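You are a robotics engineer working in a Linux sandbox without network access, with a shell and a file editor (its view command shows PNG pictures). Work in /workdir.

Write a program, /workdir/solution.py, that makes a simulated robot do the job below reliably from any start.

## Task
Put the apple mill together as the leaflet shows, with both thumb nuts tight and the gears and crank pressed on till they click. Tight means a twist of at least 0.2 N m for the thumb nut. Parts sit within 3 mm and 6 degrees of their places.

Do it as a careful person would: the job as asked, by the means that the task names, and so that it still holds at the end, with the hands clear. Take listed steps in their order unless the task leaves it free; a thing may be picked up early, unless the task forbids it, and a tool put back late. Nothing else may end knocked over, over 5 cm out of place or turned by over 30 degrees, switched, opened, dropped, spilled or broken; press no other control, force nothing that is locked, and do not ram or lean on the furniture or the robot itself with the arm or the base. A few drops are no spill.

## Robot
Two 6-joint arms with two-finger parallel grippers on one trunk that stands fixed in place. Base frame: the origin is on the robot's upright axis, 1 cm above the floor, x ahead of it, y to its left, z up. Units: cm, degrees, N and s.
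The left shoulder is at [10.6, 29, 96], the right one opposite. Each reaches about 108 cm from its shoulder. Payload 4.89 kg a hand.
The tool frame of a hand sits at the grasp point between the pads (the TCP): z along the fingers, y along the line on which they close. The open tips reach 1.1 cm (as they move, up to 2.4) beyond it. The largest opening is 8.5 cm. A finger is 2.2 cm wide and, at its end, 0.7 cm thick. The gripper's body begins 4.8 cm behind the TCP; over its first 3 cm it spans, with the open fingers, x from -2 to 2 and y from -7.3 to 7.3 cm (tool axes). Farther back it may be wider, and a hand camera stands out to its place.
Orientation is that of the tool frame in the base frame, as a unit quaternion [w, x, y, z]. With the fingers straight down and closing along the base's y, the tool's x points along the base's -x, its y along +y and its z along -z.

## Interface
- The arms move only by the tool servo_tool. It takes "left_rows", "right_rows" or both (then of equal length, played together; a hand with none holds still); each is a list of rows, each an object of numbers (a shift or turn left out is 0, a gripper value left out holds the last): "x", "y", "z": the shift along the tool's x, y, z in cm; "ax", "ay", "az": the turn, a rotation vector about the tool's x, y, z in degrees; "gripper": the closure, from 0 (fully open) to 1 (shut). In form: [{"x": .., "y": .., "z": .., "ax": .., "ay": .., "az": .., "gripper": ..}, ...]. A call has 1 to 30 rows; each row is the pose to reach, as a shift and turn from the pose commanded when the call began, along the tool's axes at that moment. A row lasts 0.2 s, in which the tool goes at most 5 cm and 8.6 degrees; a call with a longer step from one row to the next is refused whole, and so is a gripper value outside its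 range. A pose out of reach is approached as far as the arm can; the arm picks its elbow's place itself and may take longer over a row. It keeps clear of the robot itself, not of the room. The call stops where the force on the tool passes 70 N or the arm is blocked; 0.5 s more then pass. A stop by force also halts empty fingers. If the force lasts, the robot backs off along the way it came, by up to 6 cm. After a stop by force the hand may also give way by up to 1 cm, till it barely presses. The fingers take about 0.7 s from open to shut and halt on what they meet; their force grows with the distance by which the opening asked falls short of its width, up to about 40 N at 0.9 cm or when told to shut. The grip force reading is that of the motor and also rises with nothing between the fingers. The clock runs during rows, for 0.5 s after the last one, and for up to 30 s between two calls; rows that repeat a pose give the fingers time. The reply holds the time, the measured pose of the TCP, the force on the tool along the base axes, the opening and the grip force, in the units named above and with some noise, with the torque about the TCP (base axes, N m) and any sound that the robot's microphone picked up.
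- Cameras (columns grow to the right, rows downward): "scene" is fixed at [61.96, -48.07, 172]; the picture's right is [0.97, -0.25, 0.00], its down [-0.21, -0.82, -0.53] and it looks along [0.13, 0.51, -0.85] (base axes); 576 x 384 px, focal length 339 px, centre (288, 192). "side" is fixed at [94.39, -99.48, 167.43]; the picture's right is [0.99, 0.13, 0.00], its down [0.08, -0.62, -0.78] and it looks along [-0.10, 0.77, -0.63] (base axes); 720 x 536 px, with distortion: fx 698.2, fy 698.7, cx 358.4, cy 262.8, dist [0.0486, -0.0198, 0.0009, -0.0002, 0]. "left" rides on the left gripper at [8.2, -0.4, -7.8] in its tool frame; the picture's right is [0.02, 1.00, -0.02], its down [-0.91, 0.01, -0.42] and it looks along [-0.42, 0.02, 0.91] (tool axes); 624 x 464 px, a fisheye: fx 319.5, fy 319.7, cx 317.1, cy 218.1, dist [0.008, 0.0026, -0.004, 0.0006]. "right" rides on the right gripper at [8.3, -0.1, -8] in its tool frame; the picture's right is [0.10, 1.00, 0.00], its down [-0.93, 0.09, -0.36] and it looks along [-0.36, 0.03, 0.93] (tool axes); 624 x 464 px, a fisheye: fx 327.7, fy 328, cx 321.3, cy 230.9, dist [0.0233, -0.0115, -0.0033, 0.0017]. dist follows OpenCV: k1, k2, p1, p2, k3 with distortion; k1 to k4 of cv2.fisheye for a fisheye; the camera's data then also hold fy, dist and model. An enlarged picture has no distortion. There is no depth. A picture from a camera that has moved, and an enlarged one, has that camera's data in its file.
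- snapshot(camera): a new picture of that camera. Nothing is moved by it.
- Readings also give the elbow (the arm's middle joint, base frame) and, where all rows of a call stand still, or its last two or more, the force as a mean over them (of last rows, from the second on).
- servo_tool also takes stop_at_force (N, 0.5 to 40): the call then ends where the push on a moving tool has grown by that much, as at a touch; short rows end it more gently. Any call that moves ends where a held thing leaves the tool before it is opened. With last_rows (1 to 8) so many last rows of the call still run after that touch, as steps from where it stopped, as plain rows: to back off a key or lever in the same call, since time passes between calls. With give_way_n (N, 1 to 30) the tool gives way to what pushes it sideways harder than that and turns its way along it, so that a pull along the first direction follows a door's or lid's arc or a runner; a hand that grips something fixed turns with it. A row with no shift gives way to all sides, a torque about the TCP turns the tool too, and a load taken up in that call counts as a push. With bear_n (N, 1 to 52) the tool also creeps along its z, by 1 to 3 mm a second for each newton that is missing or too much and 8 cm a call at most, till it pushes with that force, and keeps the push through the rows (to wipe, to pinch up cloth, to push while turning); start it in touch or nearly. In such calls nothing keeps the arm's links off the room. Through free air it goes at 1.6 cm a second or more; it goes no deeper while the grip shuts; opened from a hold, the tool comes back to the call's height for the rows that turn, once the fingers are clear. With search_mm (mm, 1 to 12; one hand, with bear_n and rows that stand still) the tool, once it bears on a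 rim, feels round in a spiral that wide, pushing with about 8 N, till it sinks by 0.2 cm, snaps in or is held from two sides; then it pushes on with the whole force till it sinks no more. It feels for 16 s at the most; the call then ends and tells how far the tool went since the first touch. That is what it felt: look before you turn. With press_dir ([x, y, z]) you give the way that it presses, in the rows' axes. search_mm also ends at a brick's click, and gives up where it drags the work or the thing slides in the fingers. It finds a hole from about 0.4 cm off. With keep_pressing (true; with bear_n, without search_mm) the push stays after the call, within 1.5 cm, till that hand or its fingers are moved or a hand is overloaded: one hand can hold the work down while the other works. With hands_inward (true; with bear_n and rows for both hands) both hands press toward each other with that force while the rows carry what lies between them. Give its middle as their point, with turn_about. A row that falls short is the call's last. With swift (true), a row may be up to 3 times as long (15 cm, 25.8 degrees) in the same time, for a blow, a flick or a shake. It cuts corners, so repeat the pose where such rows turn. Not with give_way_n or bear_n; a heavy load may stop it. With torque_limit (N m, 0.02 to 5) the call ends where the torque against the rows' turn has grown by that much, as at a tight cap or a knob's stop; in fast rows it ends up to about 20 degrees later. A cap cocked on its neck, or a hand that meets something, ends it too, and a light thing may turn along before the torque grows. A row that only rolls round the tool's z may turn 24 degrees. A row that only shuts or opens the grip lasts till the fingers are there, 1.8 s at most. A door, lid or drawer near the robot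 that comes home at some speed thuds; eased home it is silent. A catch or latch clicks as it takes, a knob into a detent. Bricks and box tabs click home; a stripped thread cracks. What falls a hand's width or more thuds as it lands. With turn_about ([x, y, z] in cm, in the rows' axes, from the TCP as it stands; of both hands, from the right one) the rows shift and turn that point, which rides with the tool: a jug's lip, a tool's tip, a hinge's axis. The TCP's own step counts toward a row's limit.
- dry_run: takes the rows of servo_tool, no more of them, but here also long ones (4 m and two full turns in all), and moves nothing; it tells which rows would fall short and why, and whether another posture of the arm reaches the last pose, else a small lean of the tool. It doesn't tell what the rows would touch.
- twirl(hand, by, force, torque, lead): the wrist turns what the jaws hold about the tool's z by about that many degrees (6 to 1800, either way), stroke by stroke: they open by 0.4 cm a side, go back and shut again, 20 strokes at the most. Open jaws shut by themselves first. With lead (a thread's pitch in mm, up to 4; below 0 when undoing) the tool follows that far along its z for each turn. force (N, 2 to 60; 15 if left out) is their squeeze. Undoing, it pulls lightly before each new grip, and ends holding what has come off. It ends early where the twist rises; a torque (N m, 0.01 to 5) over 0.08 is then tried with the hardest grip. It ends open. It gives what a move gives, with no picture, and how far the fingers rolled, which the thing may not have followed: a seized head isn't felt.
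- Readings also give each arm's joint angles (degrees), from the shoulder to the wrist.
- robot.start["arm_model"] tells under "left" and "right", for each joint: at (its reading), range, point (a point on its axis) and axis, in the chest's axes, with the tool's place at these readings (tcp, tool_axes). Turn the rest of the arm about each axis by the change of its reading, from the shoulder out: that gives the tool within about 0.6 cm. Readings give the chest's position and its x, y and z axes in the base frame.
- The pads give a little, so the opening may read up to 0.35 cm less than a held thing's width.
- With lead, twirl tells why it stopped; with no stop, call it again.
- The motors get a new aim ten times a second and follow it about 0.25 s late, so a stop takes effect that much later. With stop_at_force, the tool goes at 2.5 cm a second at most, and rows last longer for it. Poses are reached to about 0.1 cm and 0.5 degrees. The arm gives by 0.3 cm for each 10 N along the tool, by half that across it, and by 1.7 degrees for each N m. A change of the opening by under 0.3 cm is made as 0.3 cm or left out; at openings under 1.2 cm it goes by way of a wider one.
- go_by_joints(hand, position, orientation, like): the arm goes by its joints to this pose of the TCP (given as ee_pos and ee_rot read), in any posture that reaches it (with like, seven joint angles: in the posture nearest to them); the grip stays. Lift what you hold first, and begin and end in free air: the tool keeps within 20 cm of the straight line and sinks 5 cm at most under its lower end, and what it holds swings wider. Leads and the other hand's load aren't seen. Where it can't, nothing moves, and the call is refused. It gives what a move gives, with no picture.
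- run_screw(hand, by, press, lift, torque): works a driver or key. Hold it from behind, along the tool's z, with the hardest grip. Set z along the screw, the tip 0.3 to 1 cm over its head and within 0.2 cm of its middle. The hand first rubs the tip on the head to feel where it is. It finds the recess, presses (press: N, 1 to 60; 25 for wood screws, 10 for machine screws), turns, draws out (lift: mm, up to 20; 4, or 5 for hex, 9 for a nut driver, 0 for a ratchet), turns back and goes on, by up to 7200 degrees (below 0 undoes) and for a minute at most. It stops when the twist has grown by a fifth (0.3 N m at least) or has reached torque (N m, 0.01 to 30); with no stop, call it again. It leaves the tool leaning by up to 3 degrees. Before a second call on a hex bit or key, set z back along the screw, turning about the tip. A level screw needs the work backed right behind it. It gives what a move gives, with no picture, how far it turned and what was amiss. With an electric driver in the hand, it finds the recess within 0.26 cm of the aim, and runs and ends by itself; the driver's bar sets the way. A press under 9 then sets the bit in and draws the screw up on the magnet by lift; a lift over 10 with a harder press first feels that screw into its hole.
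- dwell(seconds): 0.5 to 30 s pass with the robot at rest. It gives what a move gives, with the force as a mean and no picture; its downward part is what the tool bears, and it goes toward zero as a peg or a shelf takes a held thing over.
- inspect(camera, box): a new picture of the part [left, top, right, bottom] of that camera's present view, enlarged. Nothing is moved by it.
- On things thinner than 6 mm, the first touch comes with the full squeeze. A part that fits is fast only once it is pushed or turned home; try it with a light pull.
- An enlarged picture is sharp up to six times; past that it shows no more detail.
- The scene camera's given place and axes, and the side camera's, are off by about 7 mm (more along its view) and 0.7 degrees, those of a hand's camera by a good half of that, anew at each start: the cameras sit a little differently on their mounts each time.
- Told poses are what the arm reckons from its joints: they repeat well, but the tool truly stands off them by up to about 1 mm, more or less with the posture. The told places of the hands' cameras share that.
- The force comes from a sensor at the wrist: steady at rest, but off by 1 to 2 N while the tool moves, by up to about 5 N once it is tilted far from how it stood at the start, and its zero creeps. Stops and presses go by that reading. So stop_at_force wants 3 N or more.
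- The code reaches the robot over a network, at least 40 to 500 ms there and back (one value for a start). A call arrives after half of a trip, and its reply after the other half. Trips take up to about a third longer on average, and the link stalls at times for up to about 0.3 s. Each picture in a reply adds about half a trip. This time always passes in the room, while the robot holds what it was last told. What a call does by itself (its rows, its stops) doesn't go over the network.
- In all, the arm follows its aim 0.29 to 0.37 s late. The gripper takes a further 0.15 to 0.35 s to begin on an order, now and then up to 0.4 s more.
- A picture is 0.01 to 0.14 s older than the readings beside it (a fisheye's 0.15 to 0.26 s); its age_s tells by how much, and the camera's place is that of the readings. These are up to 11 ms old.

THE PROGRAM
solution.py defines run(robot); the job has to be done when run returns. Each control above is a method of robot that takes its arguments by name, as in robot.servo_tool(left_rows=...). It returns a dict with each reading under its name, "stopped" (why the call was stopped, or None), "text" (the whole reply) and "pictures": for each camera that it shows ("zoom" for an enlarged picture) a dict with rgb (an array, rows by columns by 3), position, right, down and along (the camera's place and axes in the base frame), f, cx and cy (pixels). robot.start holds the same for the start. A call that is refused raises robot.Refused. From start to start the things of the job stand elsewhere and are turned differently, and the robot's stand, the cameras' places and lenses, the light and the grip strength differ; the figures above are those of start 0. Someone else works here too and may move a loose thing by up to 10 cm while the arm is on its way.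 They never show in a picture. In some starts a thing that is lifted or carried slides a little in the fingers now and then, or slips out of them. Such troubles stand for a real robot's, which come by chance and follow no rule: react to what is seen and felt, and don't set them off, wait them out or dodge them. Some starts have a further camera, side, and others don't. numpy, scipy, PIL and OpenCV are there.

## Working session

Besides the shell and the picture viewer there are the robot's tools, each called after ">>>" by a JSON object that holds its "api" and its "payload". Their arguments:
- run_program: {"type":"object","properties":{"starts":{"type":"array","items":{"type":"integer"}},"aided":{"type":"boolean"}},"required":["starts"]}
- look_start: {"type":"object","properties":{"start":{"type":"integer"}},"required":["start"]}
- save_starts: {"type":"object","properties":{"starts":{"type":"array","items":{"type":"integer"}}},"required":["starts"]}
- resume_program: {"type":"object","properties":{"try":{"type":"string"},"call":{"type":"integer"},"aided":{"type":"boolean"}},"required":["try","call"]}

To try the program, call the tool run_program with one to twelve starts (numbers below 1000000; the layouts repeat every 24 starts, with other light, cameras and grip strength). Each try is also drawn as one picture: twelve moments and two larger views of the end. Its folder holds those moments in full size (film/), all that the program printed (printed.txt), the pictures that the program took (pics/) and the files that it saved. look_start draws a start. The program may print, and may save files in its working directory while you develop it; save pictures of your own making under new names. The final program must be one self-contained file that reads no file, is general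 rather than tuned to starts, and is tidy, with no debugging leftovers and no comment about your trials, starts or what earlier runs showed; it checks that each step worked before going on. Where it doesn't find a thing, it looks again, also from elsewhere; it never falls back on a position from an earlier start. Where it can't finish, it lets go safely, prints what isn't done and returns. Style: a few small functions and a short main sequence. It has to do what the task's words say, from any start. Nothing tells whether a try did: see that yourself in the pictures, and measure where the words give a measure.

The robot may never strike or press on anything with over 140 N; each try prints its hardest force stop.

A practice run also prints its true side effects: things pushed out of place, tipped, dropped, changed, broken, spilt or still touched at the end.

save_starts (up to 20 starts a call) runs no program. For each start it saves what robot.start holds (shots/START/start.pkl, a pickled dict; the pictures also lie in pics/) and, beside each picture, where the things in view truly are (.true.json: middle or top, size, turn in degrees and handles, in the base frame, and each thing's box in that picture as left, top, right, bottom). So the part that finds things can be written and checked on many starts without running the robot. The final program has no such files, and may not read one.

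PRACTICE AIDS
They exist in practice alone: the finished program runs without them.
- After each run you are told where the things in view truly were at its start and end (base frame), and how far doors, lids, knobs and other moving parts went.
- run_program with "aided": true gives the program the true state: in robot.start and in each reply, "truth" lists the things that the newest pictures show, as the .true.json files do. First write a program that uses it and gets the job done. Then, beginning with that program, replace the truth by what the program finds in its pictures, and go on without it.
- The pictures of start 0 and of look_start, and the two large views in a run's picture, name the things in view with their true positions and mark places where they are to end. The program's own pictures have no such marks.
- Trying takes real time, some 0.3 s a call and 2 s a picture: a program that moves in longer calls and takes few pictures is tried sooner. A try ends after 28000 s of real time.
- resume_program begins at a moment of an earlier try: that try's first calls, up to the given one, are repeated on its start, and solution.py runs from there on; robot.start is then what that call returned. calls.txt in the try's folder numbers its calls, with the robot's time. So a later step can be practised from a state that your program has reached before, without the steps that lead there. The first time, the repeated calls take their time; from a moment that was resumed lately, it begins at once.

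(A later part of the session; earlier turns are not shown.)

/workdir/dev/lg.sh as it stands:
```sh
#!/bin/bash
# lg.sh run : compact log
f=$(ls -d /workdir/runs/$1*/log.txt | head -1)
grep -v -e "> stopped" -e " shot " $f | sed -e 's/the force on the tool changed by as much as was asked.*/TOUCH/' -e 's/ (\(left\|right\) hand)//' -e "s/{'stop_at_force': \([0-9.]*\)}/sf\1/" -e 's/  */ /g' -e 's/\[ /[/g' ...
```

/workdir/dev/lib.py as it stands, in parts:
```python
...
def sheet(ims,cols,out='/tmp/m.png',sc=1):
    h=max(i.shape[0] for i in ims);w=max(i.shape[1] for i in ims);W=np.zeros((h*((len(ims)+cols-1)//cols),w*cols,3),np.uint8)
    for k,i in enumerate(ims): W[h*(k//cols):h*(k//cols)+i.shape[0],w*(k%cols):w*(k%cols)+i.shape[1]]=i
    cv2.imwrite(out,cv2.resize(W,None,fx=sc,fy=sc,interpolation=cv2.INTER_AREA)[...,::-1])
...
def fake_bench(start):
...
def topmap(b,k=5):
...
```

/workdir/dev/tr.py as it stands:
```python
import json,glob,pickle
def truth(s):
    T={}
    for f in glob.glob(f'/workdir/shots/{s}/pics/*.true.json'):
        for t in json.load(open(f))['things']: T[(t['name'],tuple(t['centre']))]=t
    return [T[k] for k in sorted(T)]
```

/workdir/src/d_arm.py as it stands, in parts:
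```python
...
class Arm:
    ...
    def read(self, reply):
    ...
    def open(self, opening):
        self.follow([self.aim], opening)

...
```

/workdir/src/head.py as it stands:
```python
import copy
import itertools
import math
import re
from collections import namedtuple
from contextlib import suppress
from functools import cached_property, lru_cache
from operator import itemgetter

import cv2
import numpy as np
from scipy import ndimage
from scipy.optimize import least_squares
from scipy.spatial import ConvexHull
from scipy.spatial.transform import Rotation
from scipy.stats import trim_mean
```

```bash
cd /workdir && cat src/e_calibrate.py src/f_find.py; cat build.py; ls dev; cat dev/wrap.py dev/notwirl.py dev/resume.py
```

```text
# ---------------------------------------------------------------- calibrating the hand cameras

def features(view):
    grey = cv2.createCLAHE(3.0, (4, 4)).apply(cv2.cvtColor(view.rgb, cv2.COLOR_RGB2GRAY))
    spots, codes = cv2.SIFT_create(1500, contrastThreshold=0.02).detectAndCompute(grey, None)
    return view.rays(np.array([spot.pt for spot in spots]) - 0.25), np.sqrt(codes / codes.sum(1, keepdims=True))


def crossing(A, B, a, b):
    """For rays a and b of cameras A and B: by how many degrees they miss, where they meet, and how squarely."""
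    a, b = np.einsum("...ij,...j->...i", A[..., :3, :3], a), np.einsum("...ij,...j->...i", B[..., :3, :3], b)
    base, normal = B[..., :3, 3] - A[..., :3, 3], np.cross(a, b)
    sine = norm(normal, axis=1) + 1e-9
    along_a, along_b = ((np.cross(base, ray) * normal).sum(1) / sine ** 2 for ray in (b, a))
    miss = np.degrees((normal * base).sum(1) / sine / np.hypot(along_a, along_b))
    return miss, A[..., :3, 3] + along_a[:, None] * a, sine * (np.minimum(along_a, along_b) > 18)


def shared_rays(views):
    """The features that two views share: the numbers of both views, and the rays in each."""
    found, matches = [features(view) for view in views], []
    for i, j in itertools.combinations(range(len(views)), 2):
        likeness = found[i][1] @ found[j][1].T
        second, best = 1 - np.partition(likeness, -2, axis=1)[:, -2:].T
        a, b = found[i][0], found[j][0][likeness.argmax(1)]
        miss, _, sine = crossing(views[i].told, views[j].told, a, b)
        good = (best < 0.62 * second) & (abs(miss) < 1.8) & (sine > 0.08)
        matches.append((np.full(good.sum(), i), np.full(good.sum(), j), a[good], b[good]))
    return [np.concatenate(column) for column in zip(*matches)]


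def calibrate(views):
    """Adjusts the views' poses till they agree; returns each camera's correction and the points seen."""
    i, j, a, b = shared_rays(views)
    hands = np.array([view.hand for view in views])
    prior = np.kron(inv(0.4 ** 2 * (hands[:, None] == hands) + 0.035 ** 2 * np.eye(len(views))), np.eye(6))
    errors, rows = np.zeros((len(views), 6)), np.arange(len(i))
    for width in (1.0, 0.7, 0.5, 0.35, 0.25, 0.18, 0.12, 0.1, 0.1, 0.1):
        poses = np.array([view.told @ motion(error) for view, error in zip(views, errors)])
        miss, points, sine = crossing(poses[i], poses[j], a, b)
        slopes = np.zeros((len(i), len(views), 6))
        for k, step in enumerate(map(motion, np.eye(6) * 0.01)):
            slopes[rows, i, k] = (crossing(poses[i] @ step, poses[j], a, b)[0] - miss) / 0.01
            slopes[rows, j, k] = (crossing(poses[i], poses[j] @ step, a, b)[0] - miss) / 0.01
        slopes = slopes.reshape(len(i), -1)
        weighted = slopes.T / (width ** 2 + miss ** 2) / (1 + (miss / width) ** 2)
        errors -= np.linalg.solve(weighted @ slopes + prior, weighted @ miss + prior @ errors.ravel()).reshape(-1, 6)
    for view, error in zip(views, errors):
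        view.pose = view.told @ motion(error)
    log('calibration', len(i), (abs(miss) < 0.1).sum(), np.bincount(np.r_[i, j][np.tile(abs(miss) < 0.1, 2)]), [(errors[hands == h].mean(0), errors[hands == h].std(0)) for h in HANDS])  #dbg
    return {hand: motion(errors[hands == hand].mean(0)) for hand in HANDS}, points[(abs(miss) < 0.1) & (sine > 0.25)]


def commonest(values, width):
    """The value round which most of the values gather."""
    middle = values[(abs(values[:, None] - values) < width).sum(1).argmax()]
    return float(np.median(values[abs(values - middle) < 2 * width]))
# ---------------------------------------------------------------- finding things on the table

CELL = 0.25


class TopView:
    """Maps of the edges that the views agree on, at any height over a patch of the table."""

    def __init__(self, views, low, high, table):
        self.views, self.low, self.table, self.levels = views, np.array(low, float), table, {}
        self.size = (np.ceil((high - self.low) / CELL / 4) * 4).astype(int)

    def level(self, height):
        """Edge directions as doubled angles, so that texture with no direction cancels out."""
        if height not in self.levels:
            xs, ys = np.meshgrid(*(self.low[k] + (np.arange(0, self.size[k], 4) + 1.5) * CELL for k in (0, 1)))
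            points = np.c_[xs.ravel(), ys.ravel(), np.full(xs.size, self.table + height)]
            total, weights = np.zeros((*self.size[::-1], 2), np.float32), 0.25
            for view in self.views:
                rays = view.pose[:3, 3] - points
                weight = np.clip(unit(rays)[:, 2] * 3 - 1.5, 0.02, 1) * view.clear(points) * np.minimum(1, 45 / norm(rays, axis=1))
                weight = cv2.erode(np.float32(weight.reshape(xs.shape)), None)
                weight, pixels = (cv2.resize(np.float32(a), tuple(self.size))
                                  for a in (weight, view.project(points).reshape(*xs.shape, 2)))
                total += weight[..., None] * directions(cv2.remap(view.image, pixels, None, cv2.INTER_LINEAR))
                weights += weight
            total /= weights[..., None]
            self.levels[height] = cv2.split(cv2.GaussianBlur(total, (0, 0), 0.7) - 0.7 * cv2.blur(total, (13, 13)))
        return self.levels[height]

    def match(self, kind, stance):
        """The poses, best first, at which the outline of a part in that stance lies on the most edges."""
        edges = outline(kind, stance)
        reach = norm(edges[:, :2], axis=1).max()
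        border = math.ceil(reach / CELL) + 1
        heights = np.round(edges[:, 2] * 2) / 2
        maps = {height: [np.pad(m, border) for m in self.level(height)] for height in set(heights)}
        period = 360 / sum((stance @ T @ inv(stance))[2, 2] > 0.999 for T in kind.alike)
        best, yaws = np.zeros(self.size[::-1], np.float32), np.zeros(self.size[::-1], np.float32)
        for yaw in np.linspace(0, period, math.ceil(math.radians(period) * reach / 0.6), endpoint=False):
            cells = np.round(apply(turn("z", yaw), edges[:, :3])[:, :2] / CELL).astype(int) + border
            angles = 2 * (np.arctan2(edges[:, 4], edges[:, 3]) + math.radians(yaw))
            score = np.zeros_like(best)
            for (x, y), angle, height in zip(cells, angles, heights):
                for share, part in zip((-math.cos(angle), -math.sin(angle)), maps[height]):
                    cv2.scaleAdd(part[y:y + len(best), x:x + best.shape[1]], share / len(edges), score, score)
            yaws[score > best] = yaw
            best = np.maximum(best, score)
        ys, xs = np.nonzero((best == ndimage.maximum_filter(best, 11)) & (best > max(0.04, 0.55 * best.max())))
        return [(best[y, x], shift(*(self.low + CELL * np.array([x, y])), self.table) @ turn("z", yaws[y, x]) @ stance)
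                for y, x in sorted(zip(ys, xs), key=lambda cell: -best[cell])]


def directions(image):
    gx, gy = cv2.Sobel(image, -1, 1, 0, scale=1 / 8), cv2.Sobel(image, -1, 0, 1, scale=1 / 8)
    xx, xy, yy = (cv2.transform(a, np.ones((1, 3), np.float32)) for a in (gx * gx, gx * gy, gy * gy))
    return cv2.merge([xx - yy, 2 * xy]) / (xx + yy + 0.06 ** 2)[..., None]


def outline(kind, stance):
    """Some level edges of a part in that stance, as they show from above."""
    eye = apply(inv(stance), 1000 * UP)
    edges = kind.shape.edges(eye)
    edges = edges[~kind.shape.hides(edges[:, :3] + 0.1 * unit(eye), eye)]
    edges = np.c_[apply(stance, edges[:, :3]), edges[:, 3:] @ stance[:3, :3].T]
    edges = edges[abs(edges[:, 5]) < 0.3]
    covered = (norm(edges[:, None, :2] - edges[:, :2], axis=2) < 0.25) & (edges[:, None, 2] < edges[:, 2] - 0.3)
    edges = edges[~covered.any(1)]
    return edges[np.random.default_rng(0).permutation(len(edges))[:max(80, int(3 * kind.shape.radius))]]


def lying(T, place, yaw):
    """Uncertainty of a thing that lies on the table, in its own axes."""
    up = abs(T[2, :3])
    return np.r_[place * (1 - up) + 0.06 * up, 0.15 * (1 - up) + yaw * up]


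def best_views(views, shape, T, count=3):
    points = apply(T, shape.corners[::len(shape.corners) // 20 + 1])

    def worth(view):
        ray = view.pose[:3, 3] - points.mean(0)
        return view.clear(points).mean() ** 2 * ray[2] / (ray @ ray)

    return sorted(views, key=worth, reverse=True)[:count]


def merit(found):
    return (found.score - 0.25) * found.count ** 0.25


def is_free(shape, T, others):
    """Whether none of the other things is in that place already."""
    return all(gap(shape, T, other, P) > -0.45 and norm(apply(T, shape.middle) - apply(P, other.middle)) > 1.5
               for other, P in others)


def candidates(top, kind, others=(), most=4):
    """Fits of the kind at the places where the top view suggests it."""
    guesses = sorted((guess for stance in kind.stances for guess in top.match(kind, stance)), key=lambda g: -g[0])
    guesses = [T for _, T in guesses if is_free(kind.shape, T, others)][:most]
    if kind is FRAME:
        guesses += [T @ turn("z", 180) for T in guesses[:most // 2]]
    fits = [fit(kind.shape, T, best_views(top.views, kind.shape, T), lying(T, 0.3, 30 / kind.shape.radius), others)
            for T in guesses]
    return sorted(fits, key=merit, reverse=True)


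def tell_rollers(views, kinds, poses, others):
    """Which kind of roller lies at each of the poses, and which way it points, as (kind, pose)."""
    others = [*others, *((ROLLER.shape, T @ shift(z=-0.3)) for T in poses)]

    @lru_cache(None)
    def evidence(kind, number, angle):
        T, total = poses[number] @ turn("z", angle), 0.0
        for view in best_views(views, kind.shape, T, 6):
            edges = view.edges(kind.shape, T, others)
            ends = edges[abs(edges[:, 1]) > 8.3]
            total += (Scan(view, ends, T).support() - 0.3).sum() if len(ends) else 0
        log('roller', kind.name, number, angle, round(total))  #dbg
        return total

    ways = [[max(((kind, number, angle) for angle in (0, 180)), key=lambda way: evidence(*way))
             for number, kind in enumerate(order)] for order in itertools.permutations(kinds, len(poses))]
    best = max(ways, key=lambda choice: sum(evidence(*way) for way in choice))
    return [(kind, poses[number] @ turn("z", angle)) for kind, number, angle in best]


def find_leaflet(views, points, table):
    """The leaflet is the leaning plane that most of the raised points lie on."""
    points = points[(points[:, 2] > table + 1) & (points[:, 2] < table + 28) & (norm(points[:, :2], axis=1) < 160)]
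    options = []
    for yaw in range(-60, 61):
        ahead, aside, up = apply(turn("z", -yaw), points).T
        foot = ahead - (up - table) / math.tan(math.radians(60))
        middle = commonest(foot, 0.25)
        on = abs(foot - middle) < 0.35
        options.append((on.sum(), turn("z", yaw) @ shift(middle, np.percentile(aside[on], (1, 99)).mean(), table)))
    count, T = max(options, key=lambda option: option[0])
    found = fit(LEAFLET.shape, T, best_views(views, LEAFLET.shape, T, 5), (0.2, 2, 0.03, 0.1, 0.3, 0.7))
    return [found.pose] if count > 40 else []


def on_table(tabletop, points, rim):
    """Whether all the points are at least `rim` inside the table top at that pose."""
    return (abs(apply(inv(tabletop), points)[..., :2]) < TABLE.shape.corners[:, :2].max(0) - rim).all((-1, -2))


def find_table(top, points):
    """The table top is the oblong that lies on edges, and round the points that were seen at its height."""
    grain = points[abs(points[:, 2] - top.table) < 0.25, None]
    return max(top.match(TABLE, np.eye(4)), key=lambda guess: guess[0] * on_table(guess[1], grain, -1).mean() ** 3)[1]
import sys,glob,re
# build.py [extra files...]: debug build; build.py final: the tidy one
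final=sys.argv[1:]==['final']
state=''
for a in sys.argv[1:]:
    if ':' in a:
        import pickle,base64
        run,call=a.split(':');sys.argv.remove(a)
        st=pickle.load(open(glob.glob(f'runs/{run}*/states.pkl')[0],'rb'))['states'][int(call)]
        state=f"import base64\nSTATE = pickle.loads(base64.b64decode({base64.b64encode(pickle.dumps(st))!r})); CALLS[0] = {call}\n"
files=['src/head.py']+([] if final else ['dev/dbg.py'])+sorted(glob.glob('src/?_*.py'))+([] if final else sys.argv[1:])
parts=[open(f).read().strip('\n') for f in files]
text='\n\n\n'.join(parts)+'\n'+state
if final: text=''.join(l for l in text.splitlines(True) if not l.rstrip().endswith('#dbg'))
compile(text,'solution.py','exec');open('solution.py','w').write(text);print(len(text.splitlines()),'lines')
ba.py
br.sh
dbg.py
exp_small.py
fails.py
gripcheck.py
leaf_1.pkl
leaf_10.pkl
leaf_3.pkl
leaf_4.pkl
leaf_7.pkl
leaf_8.pkl
leaflet.png
lg.sh
lib.py
m1.py
m2.py
m3.py
notwirl.py
plan_test.py
pm.py
poses.pkl
pt.sh
resume.py
run_a.py
run_b.py
run_survey.py
see.py
sub.py
sv.py
sv_opt.py
tables.pkl
tr.py
tv.py
wrap.py
x_lib.py
import traceback
_run = run
def run(robot):
    try: _run(robot)
    except Exception: log(traceback.format_exc()); print(traceback.format_exc()[-600:])
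    dump()
def _quick(self):
    self.place = self.place @ turn("z", -FIRST_TURN) @ shift(z=0.55)
Fitting.tighten = _quick
import traceback
def run(robot):
    try:
        b = resumed(robot)
        for seat in itertools.islice(seats(b), FROM or len(b.fitted()), None): mount(b, seat)
        clear_hands(b)
    except Exception: log(traceback.format_exc()); print(traceback.format_exc()[-600:])
    dump()
```

```bash
cd /workdir && cat dev/lib.py dev/plan_test.py dev/pt.sh dev/fails.py dev/sub.py; nproc; free -g | head -2; ls; ls shots | head -50
```

```text
import glob,os,pickle,sys,time
_cwd=os.getcwd();os.makedirs('/tmp/w',exist_ok=True);os.chdir('/tmp/w')
for _f in ['/workdir/src/head.py','/workdir/dev/dbg.py']+sorted(glob.glob('/workdir/src/?_*.py')): exec(compile(open(_f).read(),_f,'exec'))
os.chdir(_cwd)
def shots(run):
    f=glob.glob(f'/workdir/runs/{run}/shots.pkl')[0];L=pickle.load(open(f,'rb'))
    for s in L: s['pic']=dict(s['pic'],rgb=cv2.imdecode(s['pic']['rgb'],1))
    return L
def view_of(s,correction=None):
    c=s['correction'] if correction is None else correction
    return View(s['pic'],c,[(jaws(round(s['opening'],1)),inv(s['mount']@c))],s['side'])
def draw(view,items,color=(0,255,0),k=1,im=None):
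    if im is None: im=cv2.resize(view.rgb,None,fx=k,fy=k,interpolation=cv2.INTER_CUBIC)
    for i,(sh,T) in enumerate(items):
        e=view.edges(sh,T,[a for j,a in enumerate(items) if j!=i])
        for p,q in zip(view.project(apply(T,e[:,:3]-.06*e[:,3:])),view.project(apply(T,e[:,:3]+.06*e[:,3:]))):
            cv2.line(im,tuple(((p+.5)*k*16-8).astype(int)),tuple(((q+.5)*k*16-8).astype(int)),color,1,cv2.LINE_AA,4)
    return im
def sheet(ims,cols,out='/tmp/m.png',sc=1):
    h=max(i.shape[0] for i in ims);w=max(i.shape[1] for i in ims);W=np.zeros((h*((len(ims)+cols-1)//cols),w*cols,3),np.uint8)
    for k,i in enumerate(ims): W[h*(k//cols):h*(k//cols)+i.shape[0],w*(k%cols):w*(k%cols)+i.shape[1]]=i
    cv2.imwrite(out,cv2.resize(W,None,fx=sc,fy=sc,interpolation=cv2.INTER_AREA)[...,::-1])
sys.path.insert(0,'/workdir/dev')
from tr import truth
class FakeArm:
    def __init__(s,side):
        s.side=side;s.pose=s.aim=mirrored(side,PARKED);s.joints=posture(side,s.pose);s.opening=8.5;s.load=None
        s.mount=pose(Rotation.from_matrix(np.array([[.0,1,0],[-.91,.0,-.42],[-.42,.0,.91]]).T).as_matrix(),(8.3,-.1,-8));s.housing=housing(s.mount)
def fake_bench(start):
    b=Bench.__new__(Bench);b.arms=[FakeArm(s) for s in HANDS];K=kinds();TR=truth(start);b.things=[]
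    b.table=[t['foot_top_z'][0] for t in TR if t['name']=='mill frame'][0]
    for t in TR:
        k=K[t['name'].replace('mill ','')];st=k.stances[0]
        if k is CRANK: st=k.stances[2] if t['foot_top_z'][1]-t['foot_top_z'][0]>4 else k.stances[0]
        T=turn('z',t['yaw'])@st;m=apply(T,k.shape.middle);b.things.append(Thing(k,shift(t['centre'][0]-m[0],t['centre'][1]-m[1],b.table)@T))
    b.frame=b.all(FRAME)[0];c=b.all(CRANK)[0]
    if min(gap(c.shape,c.pose,*o) for o in b.besides(c))<1 and abs(c.pose[2,2])<.5:
        m=apply(c.pose,c.shape.middle)*(1,1,0);c.pose=max((shift(*m)@turn('z',a)@shift(d)@shift(*-m)@c.pose for a in range(0,360,30) for d in(0,2)),key=lambda T:min(gap(c.shape,T,*o,2) for o in b.besides(c)))
    if not b.all(REST):
        A,B=b.all(LONG_ROLLER)[0].pose,b.all(SHORT_ROLLER)[0].pose;b.things.append(Thing(REST,shift(*(B-A)[:2,3]/2,-4)@A))
    T,L=pickle.load(open('/workdir/dev/tables.pkl','rb'))[start%24]
    if start%24 in(2,5,6):
        C=apply(inv(T),np.vstack([apply(t.pose,t.shape.corners) for t in b.things]));T=T@shift(C[:,0].min()+34,apply(inv(T),b.frame.pose[:3,3])[1])
        if start%24==2: L=T@shift(14,-5)
    b.tabletop=shift(z=b.table-T[2,3])@T;b.things+=[Thing(LEAFLET,shift(z=b.table-L[2,3])@L),Thing(CRATE,b.tabletop@shift(25,53)@turn('z',90))]
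    return b

def topmap(b,k=5):
    im=np.full((170*k,100*k,3),255,np.uint8);px=lambda P:np.int32(np.c_[(P[:,0]-35)*k,(85-P[:,1])*k])
    for t in b.things:
        for so in t.shape.solids: cv2.polylines(im,[cv2.convexHull(px(apply(t.pose,np.vstack(so[:2]))))],1,(0,0,0) if t.seat is None else (0,140,0),1)
    for a in b.arms:
        for sh in(jaws(round(a.opening,1)),a.housing):
            for so in sh.solids: cv2.polylines(im,[cv2.convexHull(px(apply(a.pose,np.vstack(so[:2]))))],1,(255,0,0),1)
        B,R=arm_balls(a.side,a.joints)
        for p,r in zip(px(B),R): cv2.circle(im,tuple(map(int,p)),int(r*k),(255,170,170),1)
    cv2.polylines(im,[px(apply(b.tabletop,TABLE.shape.solids[0].low))],1,(100,100,255),1)
    return im

def synthetic(seed):
    while True:
        b=synthetic1(seed);seed+=120000
        if max(np.hypot(p[0]-6,abs(p[1])-42)-2*(t.kind in(HOPPER,GUARD)) for t in b.things if t.kind.grips for p in [apply(t.pose,t.shape.middle)])<105: return b
def synthetic1(seed):
    r=np.random.default_rng(seed);SMALL=(NUT,SMALL_GEAR,LARGE_GEAR,CRANK)
    if not os.path.exists('/tmp/pool.pkl'):
        pickle.dump([apply(inv(b.tabletop)@t.pose,t.shape.middle)[:2] for s in range(12) for b in [fake_bench(s)] for t in b.things if t.kind in SMALL],open('/tmp/pool.pkl','wb'))
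    pool=pickle.load(open('/tmp/pool.pkl','rb'));b=fake_bench(seed%12)
    top=inv(shift(r.uniform(-104,-88),r.uniform(-9,9),-b.table)@turn('z',r.uniform(-15,15)));M=top@inv(b.tabletop);b.tabletop=top
    for t in b.things: t.pose=M@t.pose
    small=[t for t in b.things if t.kind in SMALL];b.things=[t for t in b.things if t not in small]
    ok=lambda t,T,g=1.3:on_table(top,apply(T,t.shape.corners),.5) and all(gap(t.shape,T,*o,2)>g for o in b.besides(t))
    for t in b.things:
        if t.kind in(FRAME,HOPPER,DISH,BAR,BOARD,GUARD):
            for k in range(30):
                m=t.shape.middle*(1,1,0);a=r.uniform(-15,15)+(r.choice([0,0,0,90,180,-90]) if t.kind is FRAME else r.normal()*15)
                T=shift(*r.normal(size=2)*2.5)@t.pose@shift(*m)@turn('z',a)@shift(*-m)
                if ok(t,T): t.pose=T;break
    for t in small:
        while True:
            T=turn('z',r.uniform(0,360))@t.kind.stances[r.integers(len(t.kind.stances) if t.kind is CRANK else 1)%3]
            T=top@shift(*(pool[r.integers(len(pool))]+r.normal(size=2)*2-apply(T,t.shape.middle)[:2]))@T
            if ok(t,T) and all(norm(apply(T,t.shape.middle)[:2]-apply(o.pose,o.shape.middle)[:2])>7 for o in b.things if o.shape.radius>6): t.pose=T;b.things.append(t);break
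    return b
# plan_test.py starts...: the whole job on a fake bench (planning and routes only)
exec(open('/workdir/dev/lib.py').read())
V='-v' in sys.argv
log=(lambda *a:print('   ',*a)) if V else (lambda *a:0)
def setp(a,T): a.pose=a.aim=T;a.joints=posture(a.side,T);assert not np.isnan(a.joints).any(),'unreachable'
def follow(a,poses,opening=None,**k):
    for T in poses:
        q=a.joints;setp(a,T);assert abs(a.joints-q).max()<60,('jump',q,a.joints)
    if opening is not None: a.opening=max(opening,a.target) if opening==0 else opening
    return True
FakeArm.follow=follow;FakeArm.slide=Arm.slide;FakeArm.open=Arm.open;FakeArm.look=lambda s:None;FakeArm.target=0
Bench.confirm=lambda *a:None
def see_load(b,arm,v): b.put(arm.load,arm.pose@arm.load.held)
_take=take;NOTES=[]
def take(b,plan): plan.arm.target=plan.grip.width;NOTES.append(f"{plan.part.kind.name.split()[-1][:3]}{plan.arm.side[0].upper()}{plan.cost:.0f}{'' if plan.direct else '>'}");_take(b,plan);plan.arm.target=0
def press(s):
    h=s.bench.other(s.arm);prop(s.bench,s.place[0,3]);h.slide(shift(*s.inward()*2.1)@h.aim@shift(z=-3),1)
def insert(s): s.line_up();s.arm.slide(s.tool(0))
def leave(s): let_go(s.bench,s.arm);s.part.seat=s.place
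Fitting.press=press;Fitting.insert=insert;Fitting.leave=leave;Fitting.tighten=lambda s:0
for a in [a for a in sys.argv[1:] if a[0]!='-']:
    s=int(a);b=fake_bench(s) if s<100 else synthetic(s);t=time.time();NOTES.clear()
    F=b.frame.pose
    try:
        stand_frame(b)
        for seat in seats(b): mount(b,seat)
        clear_hands(b);res='ok'
    except (Trouble,AssertionError) as e:
        res=f'FAIL {e}';cv2.imwrite(f'/tmp/fail_{a}.png',cv2.putText(topmap(b,4),a,(5,25),0,1,(0,0,0),2))
        if V: import traceback;traceback.print_exc()
    G=b.frame.pose
    print(a,F[:2,3].round(),round(heading(F)),'->',G[:2,3].round(),round(heading(G)),' '.join(NOTES),res,round(time.time()-t),'s',flush=True)
#!/bin/bash
# pt.sh "starts for core 1" "starts for core 2"
cd /workdir; export OMP_NUM_THREADS=1 OPENBLAS_NUM_THREADS=1
(timeout 570 python3 dev/plan_test.py $1 > /tmp/r0.txt 2>&1 & timeout 570 python3 dev/plan_test.py $2 > /tmp/r1.txt 2>&1; wait); cat /tmp/r0.txt /tmp/r1.txt
import cv2,sys,numpy as np
cv2.imwrite('/tmp/m.png',np.hstack([cv2.imread(f'/tmp/fail_{a}.png')[:,:350] for a in sys.argv[1:]])[...,::-1])
def sub(f,a,b):
    f='/workdir/src/'+[x for x in __import__('os').listdir('/workdir/src') if x.startswith(f+'_')][0] if len(f)==1 else f
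    s=open(f).read();assert s.count(a)==1,(f,a,s.count(a));open(f,'w').write(s.replace(a,b))
2
               total        used        free      shared  buff/cache   available
Mem:               3           0           3           0           0           3
build.py
dev
mont.py
pics
runs
shots
show.py
solution.py
src
start0
0
1
10
11
2
24
25
26
27
28
29
3
30
31
32
33
34
35
4
48
49
5
50
51
52
53
54
55
6
7
8
9
```

```bash
cd /workdir && ls runs; dev/lg.sh 023_start1 200 | grep -v "    fit\|found" | head -70; cat dev/dbg.py
```

```text
002_start0
003_start5
004_start0
005_start0
006_start0
007_start0
008_start0
010_start0
012_start3
013_start1
013_start34
013_start4
013_start7
013_start8
014_start3
015_start3
016_start3
017_start3
018_start3
019_start3
020_start10
021_start10
022_start10
023_start0
023_start1
023_start2
023_start4
 4 #3 l 15 at [39.95 68.03 113.] err [.01 .06 . .26 -.02 .23] F [-.2 -.3 -.1] w 8.51 
 7 #4 r 14 at [40.01 -67.93 112.96] err [.04 .06 .04 .11 -.04 -.23] F [.4 -.1 .] w 8.51 
 7 #5 l 1 at [39.98 68.01 113.02] err [.01 .02 -.02 .04 -.11 .23] F [-1.2 .1 -1.1] w 8.51 
 10 #6 r 18 at [80.01 -29.97 108.97] err [.02 .01 .04 .02 .02 .24] F [-1.3 -.2 .3] w 8.51 
 15 #8 r 12 at [78.01 -72.07 108.98] err [-.07 .01 . .1 .03 -.15] F [-.7 .1 .3] w 8.51 
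 20 #10 r 16 at [66.01 -59.96 108.97] err [-.01 .02 .05 -.23 .12 -.08] F [-1.1 .3 .6] w 8.51 
 24 #12 r 19 at [70.03 -43.96 109.] err [-.01 -.05 -.01 -.1 .1 -.16] F [-.1 -.6 -.2] w 8.51 
 28 #14 r 9 at [80.02 -45.96 109.02] err [-.02 -.02 -.04 .34 .04 .] F [.5 -1. -1.] w 8.51 
 31 #16 r 12 at [74.03 -5.94 108.97] err [-.07 -.02 .01 -.08 -.05 -.09] F [.7 . -.1] w 8.51 
 35 #18 r 15 at [68.02 -20. 108.97] err [-.01 .01 .03 -.08 .18 .04] F [.7 .1 .] w 8.51 
 39 #20 r 18 at [39.96 -67.95 113.07] err [.06 .01 -.07 -.26 -.02 .03] F [.2 . .] w 8.51 
 42 #21 l 18 at [80.01 30.03 108.92] err [-.06 -.04 .05 .1 .02 -.05] F [1.4 -.9 1.5] w 8.51 
 46 #23 l 12 at [77.98 72.04 108.99] err [-.04 .02 0 0 -.05 0] F [1.3 -.3 .5] w 8.51 
 51 #25 l 16 at [65.98 60.05 109.] err [.02 .04 -.02 .06 -.4 -.14] F [1.8 -1.1 1.9] w 8.51 
 55 #27 l 19 at [70. 44.03 108.92] err [.04 -.01 .08 .14 -.02 .01] F [.1 .4 -.7] w 8.51 
 59 #29 l 9 at [80.03 46.03 108.98] err [.02 .03 .03 .17 -.14 -.02] F [-2.7 .2 -.7] w 8.51 
 62 #31 l 12 at [73.99 5.98 108.9] err [-.06 -.04 .08 .23 .12 .15] F [-3. -1.2 .1] w 8.51 
 66 #33 l 15 at [67.96 20.04 108.99] err [.04 .04 .02 .09 .07 -.06] F [-2. -.8 .8] w 8.51 
 70 calibration 2901 2167 [379 426 531 276 525 524 556 213 138 98 181 176 175 136] [(array([.2 , -.2 , 0 , .23, .19, .33]), array([.01, .01, .01, .01, .01, .01])), (array([.12, -.1 , -.22, .14, .27, .
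 94 roller long roller 0 0 -14
 94 roller long roller 0 180 -8
 94 roller short roller 1 0 9
 94 roller short roller 1 180 50
 94 roller short roller 0 0 -1
 94 roller short roller 0 180 73
 94 roller long roller 1 0 -9
 94 roller long roller 1 180 84
 106 checkpoint 34 survey
 108 workplace [72. -16. 73.89] -15 6.1 76.8 ['crank']
 109 workplace [72. -18. 73.89] -15 6.3 76.2 ['crank']
 110 workplace [74. -18. 73.89] 180 6.4 78.8 ['crank']
 110 workplace [76. -20. 73.89] -150 6.7 80.3 ['crank']
 110 workplace [74. -16. 73.89] 0 6.8 79.5 ['crank']
 111 workplace [74. -14. 73.89] -15 6.9 79.3 ['crank']
 111 workplace [76. -20. 73.89] -165 7.0 80.5 ['crank']
 112 workplace [74. -14. 73.89] 0 7.0 80.1 ['crank']
 112 workplace [74. -16. 73.89] 180 7.1 79.5 ['crank']
 112 workplace [76. -18. 73.89] 180 7.1 80.7 ['crank']
 113 workplace [76. -18. 73.89] -165 7.4 81.1 ['crank']
 114 workplace [76. -16. 73.89] 0 7.6 81.4 ['crank']
 114 workplace [76. -16. 73.89] 180 7.8 81.4 ['crank']
 115 workplace [76. -14. 73.89] 0 7.9 82.0 ['crank']
 115 workplace [72. -18. 73.89] 165 8.1 76.2 ['crank']
 116 workplace [78. -18. 73.89] 180 8.1 82.7 ['crank']
 117 workplace [72. -16. 73.89] 165 8.2 76.8 ['crank']
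 117 workplace [78. -20. 73.89] -165 8.3 82.4 ['crank']
 118 workplace [78. -20. 73.89] -150 8.3 82.2 ['crank']
 118 workplace [78. -18. 73.89] -165 8.3 83.0 ['crank']
 119 workplace [78. -18. 73.89] -150 8.7 82.9 ['crank']
 120 workplace [78. -16. 73.89] 0 8.8 83.3 ['crank']
 120 workplace [78. -16. 73.89] 180 8.9 83.3 ['crank']
 121 workplace [78. -14. 73.89] 0 9.2 83.9 ['crank']
 121 workplace [70. -24. 73.89] 165 9.3 72.7 ['crank']
 122 workplace [76. -16. 73.89] 15 9.3 81.7 ['crank']
 122 workplace [76. -18. 73.89] 15 9.3 81.1 ['crank']
 122 workplace [74. -12. 73.89] -15 9.4 80.0 ['pulp dish', 'crank']
 122 workplace [76. -14. 73.89] -30 9.9 81.1 ['pulp dish', 'crank']
 123 workplace [76. -16. 73.89] -30 9.9 80.3 ['pulp dish', 'crank']
 123 workplace [76. -12. 73.89] -30 10.3 82.0 ['pulp dish', 'crank']
 123 workplace [78. -16. 73.89] 15 10.4 83.6 ['crank']
 123 workplace [76. -14. 73.89] -15 10.5 81.2 ['pulp dish', 'crank']
 124 workplace [76. -12. 73.89] -15 10.6 81.9 ['pulp dish', 'crank']
 124 workplace [74. -16. 73.89] 165 10.8 78.7 ['pulp dish', 'crank']
 124 workplace [74. -14. 73.89] 165 11.0 79.3 ['pulp dish', 'crank']
 125 workplace [74. -10. 73.89] -15 11.3 80.7 ['pulp dish', 'crank', 'thumb nut']
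 125 workplace [76. -10. 73.89] -30 11.4 82.9 ['pulp dish', 'crank']
 125 workplace [76. -16. 73.89] -165 11.7 81.7 ['pulp dish', 'crank', 'thumb nut']
 125 workplace [74. -8. 73.89] -15 11.7 81.5 ['pulp dish', 'crank', 'thumb nut']
 126 workplace [78. -14. 73.89] -15 11.7 83.1 ['pulp dish', 'crank']
 126 workplace [76. -16. 73.89] 165 11.8 80.6 ['pulp dish', 'crank']
import time, pickle
np.set_printoptions(suppress=True, linewidth=200, precision=2)
LOG = open('log.txt', 'w')
T0 = time.time()
SHOTS = []
CALLS = [0]
def log(*a): print(f'{time.time() - T0:5.0f}', *a, file=LOG, flush=True)
def trace(arm, tool, aim, arguments):
    CALLS[0] += 1
    rows = arguments.get(arm.side + '_rows', [])
    err = numbers(inv(aim) @ arm.pose) if aim is not None else ''
    extra = {k: v for k, v in arguments.items() if not k.endswith('_rows')}
    log(f'  #{CALLS[0]}', arm.side[0], tool if tool != 'servo_tool' else '', len(rows), extra or '', 'at', arm.pose[:3, 3], 'err', err, 'F', arm.force, 'w', arm.opening, arm.stopped or '')
    for l in arm.text.split('\n'):
        if l.strip() and not l.startswith(('left_', 'right_', 'clock', 'chest')) and 'joints allow' not in l: log('       >', l)
def keep(arm, picture, reply):
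    CALLS[0] += 1
    SHOTS.append(dict(side=arm.side, pic=dict(picture, rgb=cv2.imencode('.png', np.asarray(picture['rgb']))[1]), pose=arm.pose, opening=arm.opening, correction=arm.correction, mount=arm.mount, truth=reply.get('truth'), call=CALLS[0]))
    log(f'  #{CALLS[0]}', arm.side[0], 'shot', len(SHOTS) - 1)
def dump(): pickle.dump(SHOTS, open('shots.pkl', 'wb'))
FITS = []
def drawn(views, thing, found, others): FITS.append(dict(shot=len(SHOTS) - 1, name=thing.kind.name, expected=thing.pose, pose=found.pose, score=found.score))
STATES = {}
def checkpoint(bench, tag):
    STATES[CALLS[0]] = dict(tag=tag, things=[(t.kind.name, t.pose, t.seat, (t.held, t.grip and t.kind.grips.index(t.grip))) for t in bench.things], table=bench.table, tabletop=bench.tabletop,
        arms=[dict(mounts=a.mounts[:], correction=a.correction, aim=a.aim, load=a.load and bench.things.index(a.load)) for a in bench.arms])
    log('checkpoint', CALLS[0], tag)
def dump(): pickle.dump(SHOTS, open('shots.pkl', 'wb')); pickle.dump(dict(states=STATES, fits=FITS), open('states.pkl', 'wb'))
def kinds(): return {k.name: k for k in globals().values() if isinstance(k, Kind)}
def restore(bench, state):
    K = kinds(); bench.things = []
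    for name, T, seat, grip in state['things']:
        t = Thing(K[name], T); t.seat = seat; bench.things.append(t)
        if isinstance(grip, tuple) and grip[1] is not None: t.held, t.grip = grip[0], t.kind.grips[grip[1]]
    bench.table, bench.tabletop, bench.frame = state['table'], state.get('tabletop', shift(84.2, 29, 73.15) @ turn('z', 14.9)), bench.all(FRAME)[0]
    for a, s in zip(bench.arms, state['arms']):
        a.mounts, a.correction, a.load = s['mounts'][:], s['correction'], None if s['load'] is None else bench.things[s['load']]
        a.mount = motion(trim_mean(a.mounts, 0.25))
STATE = None
class Proxy:
    def __init__(s, robot): s.robot = robot; s.start = robot.dwell(seconds=0.5); CALLS[0] += 1
    def __getattr__(s, name): return getattr(s.robot, name)
def resumed(robot):
    b = Bench(Proxy(robot)); restore(b, STATE); return b
```

```bash
cd /workdir && cat > /tmp/maps.py <<'E'
exec(open('/workdir/dev/lib.py').read())
ims=[]
for s in range(12):
    b=fake_bench(s);ims.append(cv2.putText(topmap(b,3),str(s),(5,25),0,1,(0,0,0),2))
sheet(ims,6)
E
python3 /tmp/maps.py; cat /tmp/r0.txt /tmp/r1.txt | head -30
```

```text
1 [ 94. -18.] -14 -> [ 72. -16.] -15 craL0 fraR3 geaR6 fraR3 disL0 rolR0 rolR3 boaL1 boaR4 barR2 barR2 nutR1 nutR1 geaR5 geaR6 craL18> craR6 hopL1 guaL0 ok 34 s
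0 [83. 11.] -84 -> [72.  8.] -165 geaL0 fraL0 disL0 rolL0 rolL3 boaL1 boaL1 barR18> barL2 barR2 nutL9> nutL1 nutR1 hopR1 geaL5 geaL6 craR36> craL25> craL6 hopR1 guaL0 ok 22 s
118 [77.  4.] 12 -> [74.  4.] -150 fraL0 disL0 rolR0 rolR3 boaL1 boaL1 barR2 barR3 nutR10> nutL1 nutR1 geaR12> geaL5 geaL6 craL6 hopL1 guaL0 ok 15 s
119 [ 75. -11.] 106 -> [ 70. -12.] 180 nutL0 fraR0 disL0 rolL0 rolL3 boaR1 boaL1 barR3 barR2 nutL1 nutR1 hopR1 geaR12> geaL5 geaR13> geaL6 craR17> craL6 hopR1 guaL0 ok 16 s
120 [75. 16.] -72 -> [76. 16.] -150 fraL0 disL0 rolL0 rolL3 boaL1 boaL1 barL20> barL2 barR3 nutL1 nutL1 hopR1 geaL5 geaL6 craR25> craL6 hopR1 guaL0 ok 18 s
121 [87. -6.] -1 -> [70. -6.] -15 geaL0 nutR0 fraR0 disL0 rolR0 rolR3 boaL1 boaL1 barR2 barR2 nutR1 nutR1 geaR5 geaL13> geaR6 craR21> craR6 hopL1 guaL0 ok 13 s
122 [84.  9.] -165 -> [70. 10.] 0 geaL0 fraL1 disL9> disL1 rolR0 rolR3 boaL1 boaL1 barR2 barR3 nutR1 nutL1 geaL12> geaR5 geaR6 craL17> craR6 hopL1 guaL0 ok 14 s
123 [ 75. -12.] -4 -> [ 75. -12.] -4 disL0 rolR0 rolR4 boaL1 boaR1 barR2 barR3 nutR1 nutR1 craR0 geaR5 geaR6 craR6 hopL1 guaL0 ok 9 s
124 [ 73. -27.] 70 -> [76. 24.] -15 boaL0 boaR0 fraL0 disL0 rolR7 rolR9 boaL1 boaR4 barR3 barR9> barL2 nutR8> nutL1 nutR8> nutL1 geaR5 geaR6 craR6 hopR1 FAIL there is no way to move the finger guard 102 s
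125 [80.  6.] -96 -> [70.  4.] -150 nutL0 fraL0 disL0 rolL1 rolL4 boaL1 boaL1 barR2 barR2 nutL1 nutR1 hopR1 geaL5 geaL6 craR19> craL6 hopR1 guaL0 ok 11 s
126 [98. 15.] -156 -> [78. 16.] -165 disL0 fraL0 disL0 rolR3 rolR6 boaL1 boaL1 barR4 barR19> barR3 nutL1 nutR8> nutL1 craL0 geaR12> geaL5 geaR13> geaL6 craL9 hopL1 guaL0 ok 19 s
127 [91. 11.] -78 -> [78. 20.] 0 disL0 geaR0 fraL0 disL0 rolR3 rolR5 boaL1 boaL1 barR5 barR8 nutR8> nutL1 nutL1 geaR5 geaR6 craR24> craR6 hopL1 guaL0 ok 11 s
128 [88. -2.] 102 -> [ 70. -14.] 0 geaL0 fraR0 disL0 rolL0 rolL3 boaL1 boaL2 barR2 barR2 nutR1 nutL1 geaR5 geaL13> geaR6 craL17> craR6 hopR1 guaL0 ok 12 s
129 [ 79. -12.] 91 -> [ 74. -14.] 180 fraR0 disL0 rolL1 rolL9 boaR1 boaL1 barR13> barL2 barR2 nutR10> nutL1 nutR1 hopR1 geaL5 geaR13> geaL6 craR19> craL6 hopR1 guaL1 ok 17 s
130 [84. 17.] -74 -> [72. 16.] 180 craL0 nutL0 fraL0 disL0 rolL0 rolR4 boaL1 boaL1 barL3 barR20> barL2 nutL1 nutR1 geaL5 geaR13> geaL6 craL18> craL7 hopL1 guaL0 ok 23 s
131 [76.  1.] 109 -> [70.  6.] 0 nutL0 fraL0 disL0 rolL0 rolL3 boaL1 boaL1 barR2 barR2 nutR1 nutL1 hopR1 craR0 geaR5 geaR6 craR6 hopR1 guaL0 ok 10 s
132 [ 91. -17.] -89 -> [ 78. -16.] 180 fraR0 disR1 rolL1 rolL7 boaR3 boaL2 barR2 barR2 nutR2 nutR1 hopR1 geaL5 geaR13> geaL6 craR13> craL6 hopR1 guaL1 ok 10 s
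133 [80.  9.] 83 -> [70.  4.] -150 geaL0 fraL0 disL0 rolR0 rolR3 boaL1 boaL1 barR2 barR2 nutL1 nutL1 geaL5 geaL6 craL6 hopL1 guaL0 ok 9 s
134 [79. -3.] -154 -> [68. -6.] 180 fraL0 disL0 rolR0 rolR3 boaL1 boaL1 barR2 barR2 nutL1 nutR1 geaR13> geaL5 geaL6 craL8 hopL1 guaL0 ok 11 s
135 [ 80. -12.] -17 -> [ 74. -16.] -165 fraR0 disL3 rolR0 rolR3 boaL2 boaR1 barR3 barR2 nutR1 nutR1 geaL5 geaL8 craL17> craL6 hopL2 guaL1 ok 8 s
136 [77. 17.] 16 -> [76. 20.] 0 fraL0 disL0 rolL2 rolL3 boaL1 boaL1 barR3 barR16> barL2 nutR8> nutL1 nutL1 hopL1 craR0 geaR5 geaR6 craR17> craR6 hopL1 guaL0 ok 16 s
137 [78.  3.] 176 -> [68.  6.] -165 geaL0 fraL0 disL0 rolL1 rolL3 boaL1 boaL1 barR7 barR14> barR2 nutL1 nutR1 hopR1 craR0 geaL5 geaR13> geaL6 craR13> craL6 hopR1 guaL0 ok 23 s
138 [92. -9.] -89 -> [ 70. -10.] 180 disL0 craL0 nutR0 nutR0 fraR0 disL0 rolR0 rolR3 boaL1 boaL1 barR3 barR2 nutR1 nutR1 geaL5 geaR13> geaL6 craL17> craL6 hopL1 guaL0 ok 16 s
139 [86. 13.] 28 -> [72. 14.] -165 geaL0 fraL0 disL0 rolR1 rolR5 boaL1 boaL1 barR5 barR3 nutL1 nutR1 geaL5 geaL6 craR24> craR17> craL6 hopL1 guaL0 ok 11 s
140 [ 90. -16.] -116 -> [ 78. -20.] -165 geaR0 nutL0 fraR0 disR0 rolL1 rolR3 boaR3 boaR2 barR2 barR2 nutL8> nutR1 nutR1 hopR1 geaR12> geaL5 geaL6 craL6 hopR1 guaL4 ok 12 s
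141 [81.  9.] -86 -> [70. 10.] -150 geaL0 fraL0 disL0 rolL0 rolL4 boaL1 boaL1 hopR1 barR3 barR4 nutR1 nutR1 geaL5 geaR13> geaL6 craR14> craL7 hopR1 guaL0 ok 15 s
142 [95.  2.] -85 -> [82. 28.] 0 disL0 boaR4 boaL0 fraL1 disL0 rolR4 rolR4 boaR4 boaL2 barR6 barL5 nutR8> nutL1 nutR8> nutL1 geaR5 geaR6 craR8 hopL2 guaL2 ok 10 s
143 [83. -2.] 99 -> [74. 10.] 0 disR0 fraL0 disR0 rolL0 rolL4 boaL1 boaL1 barR2 barR3 nutR1 nutR9> nutL1 geaR5 geaR6 craR18> craR6 hopR1 guaL0 ok 12 s
```

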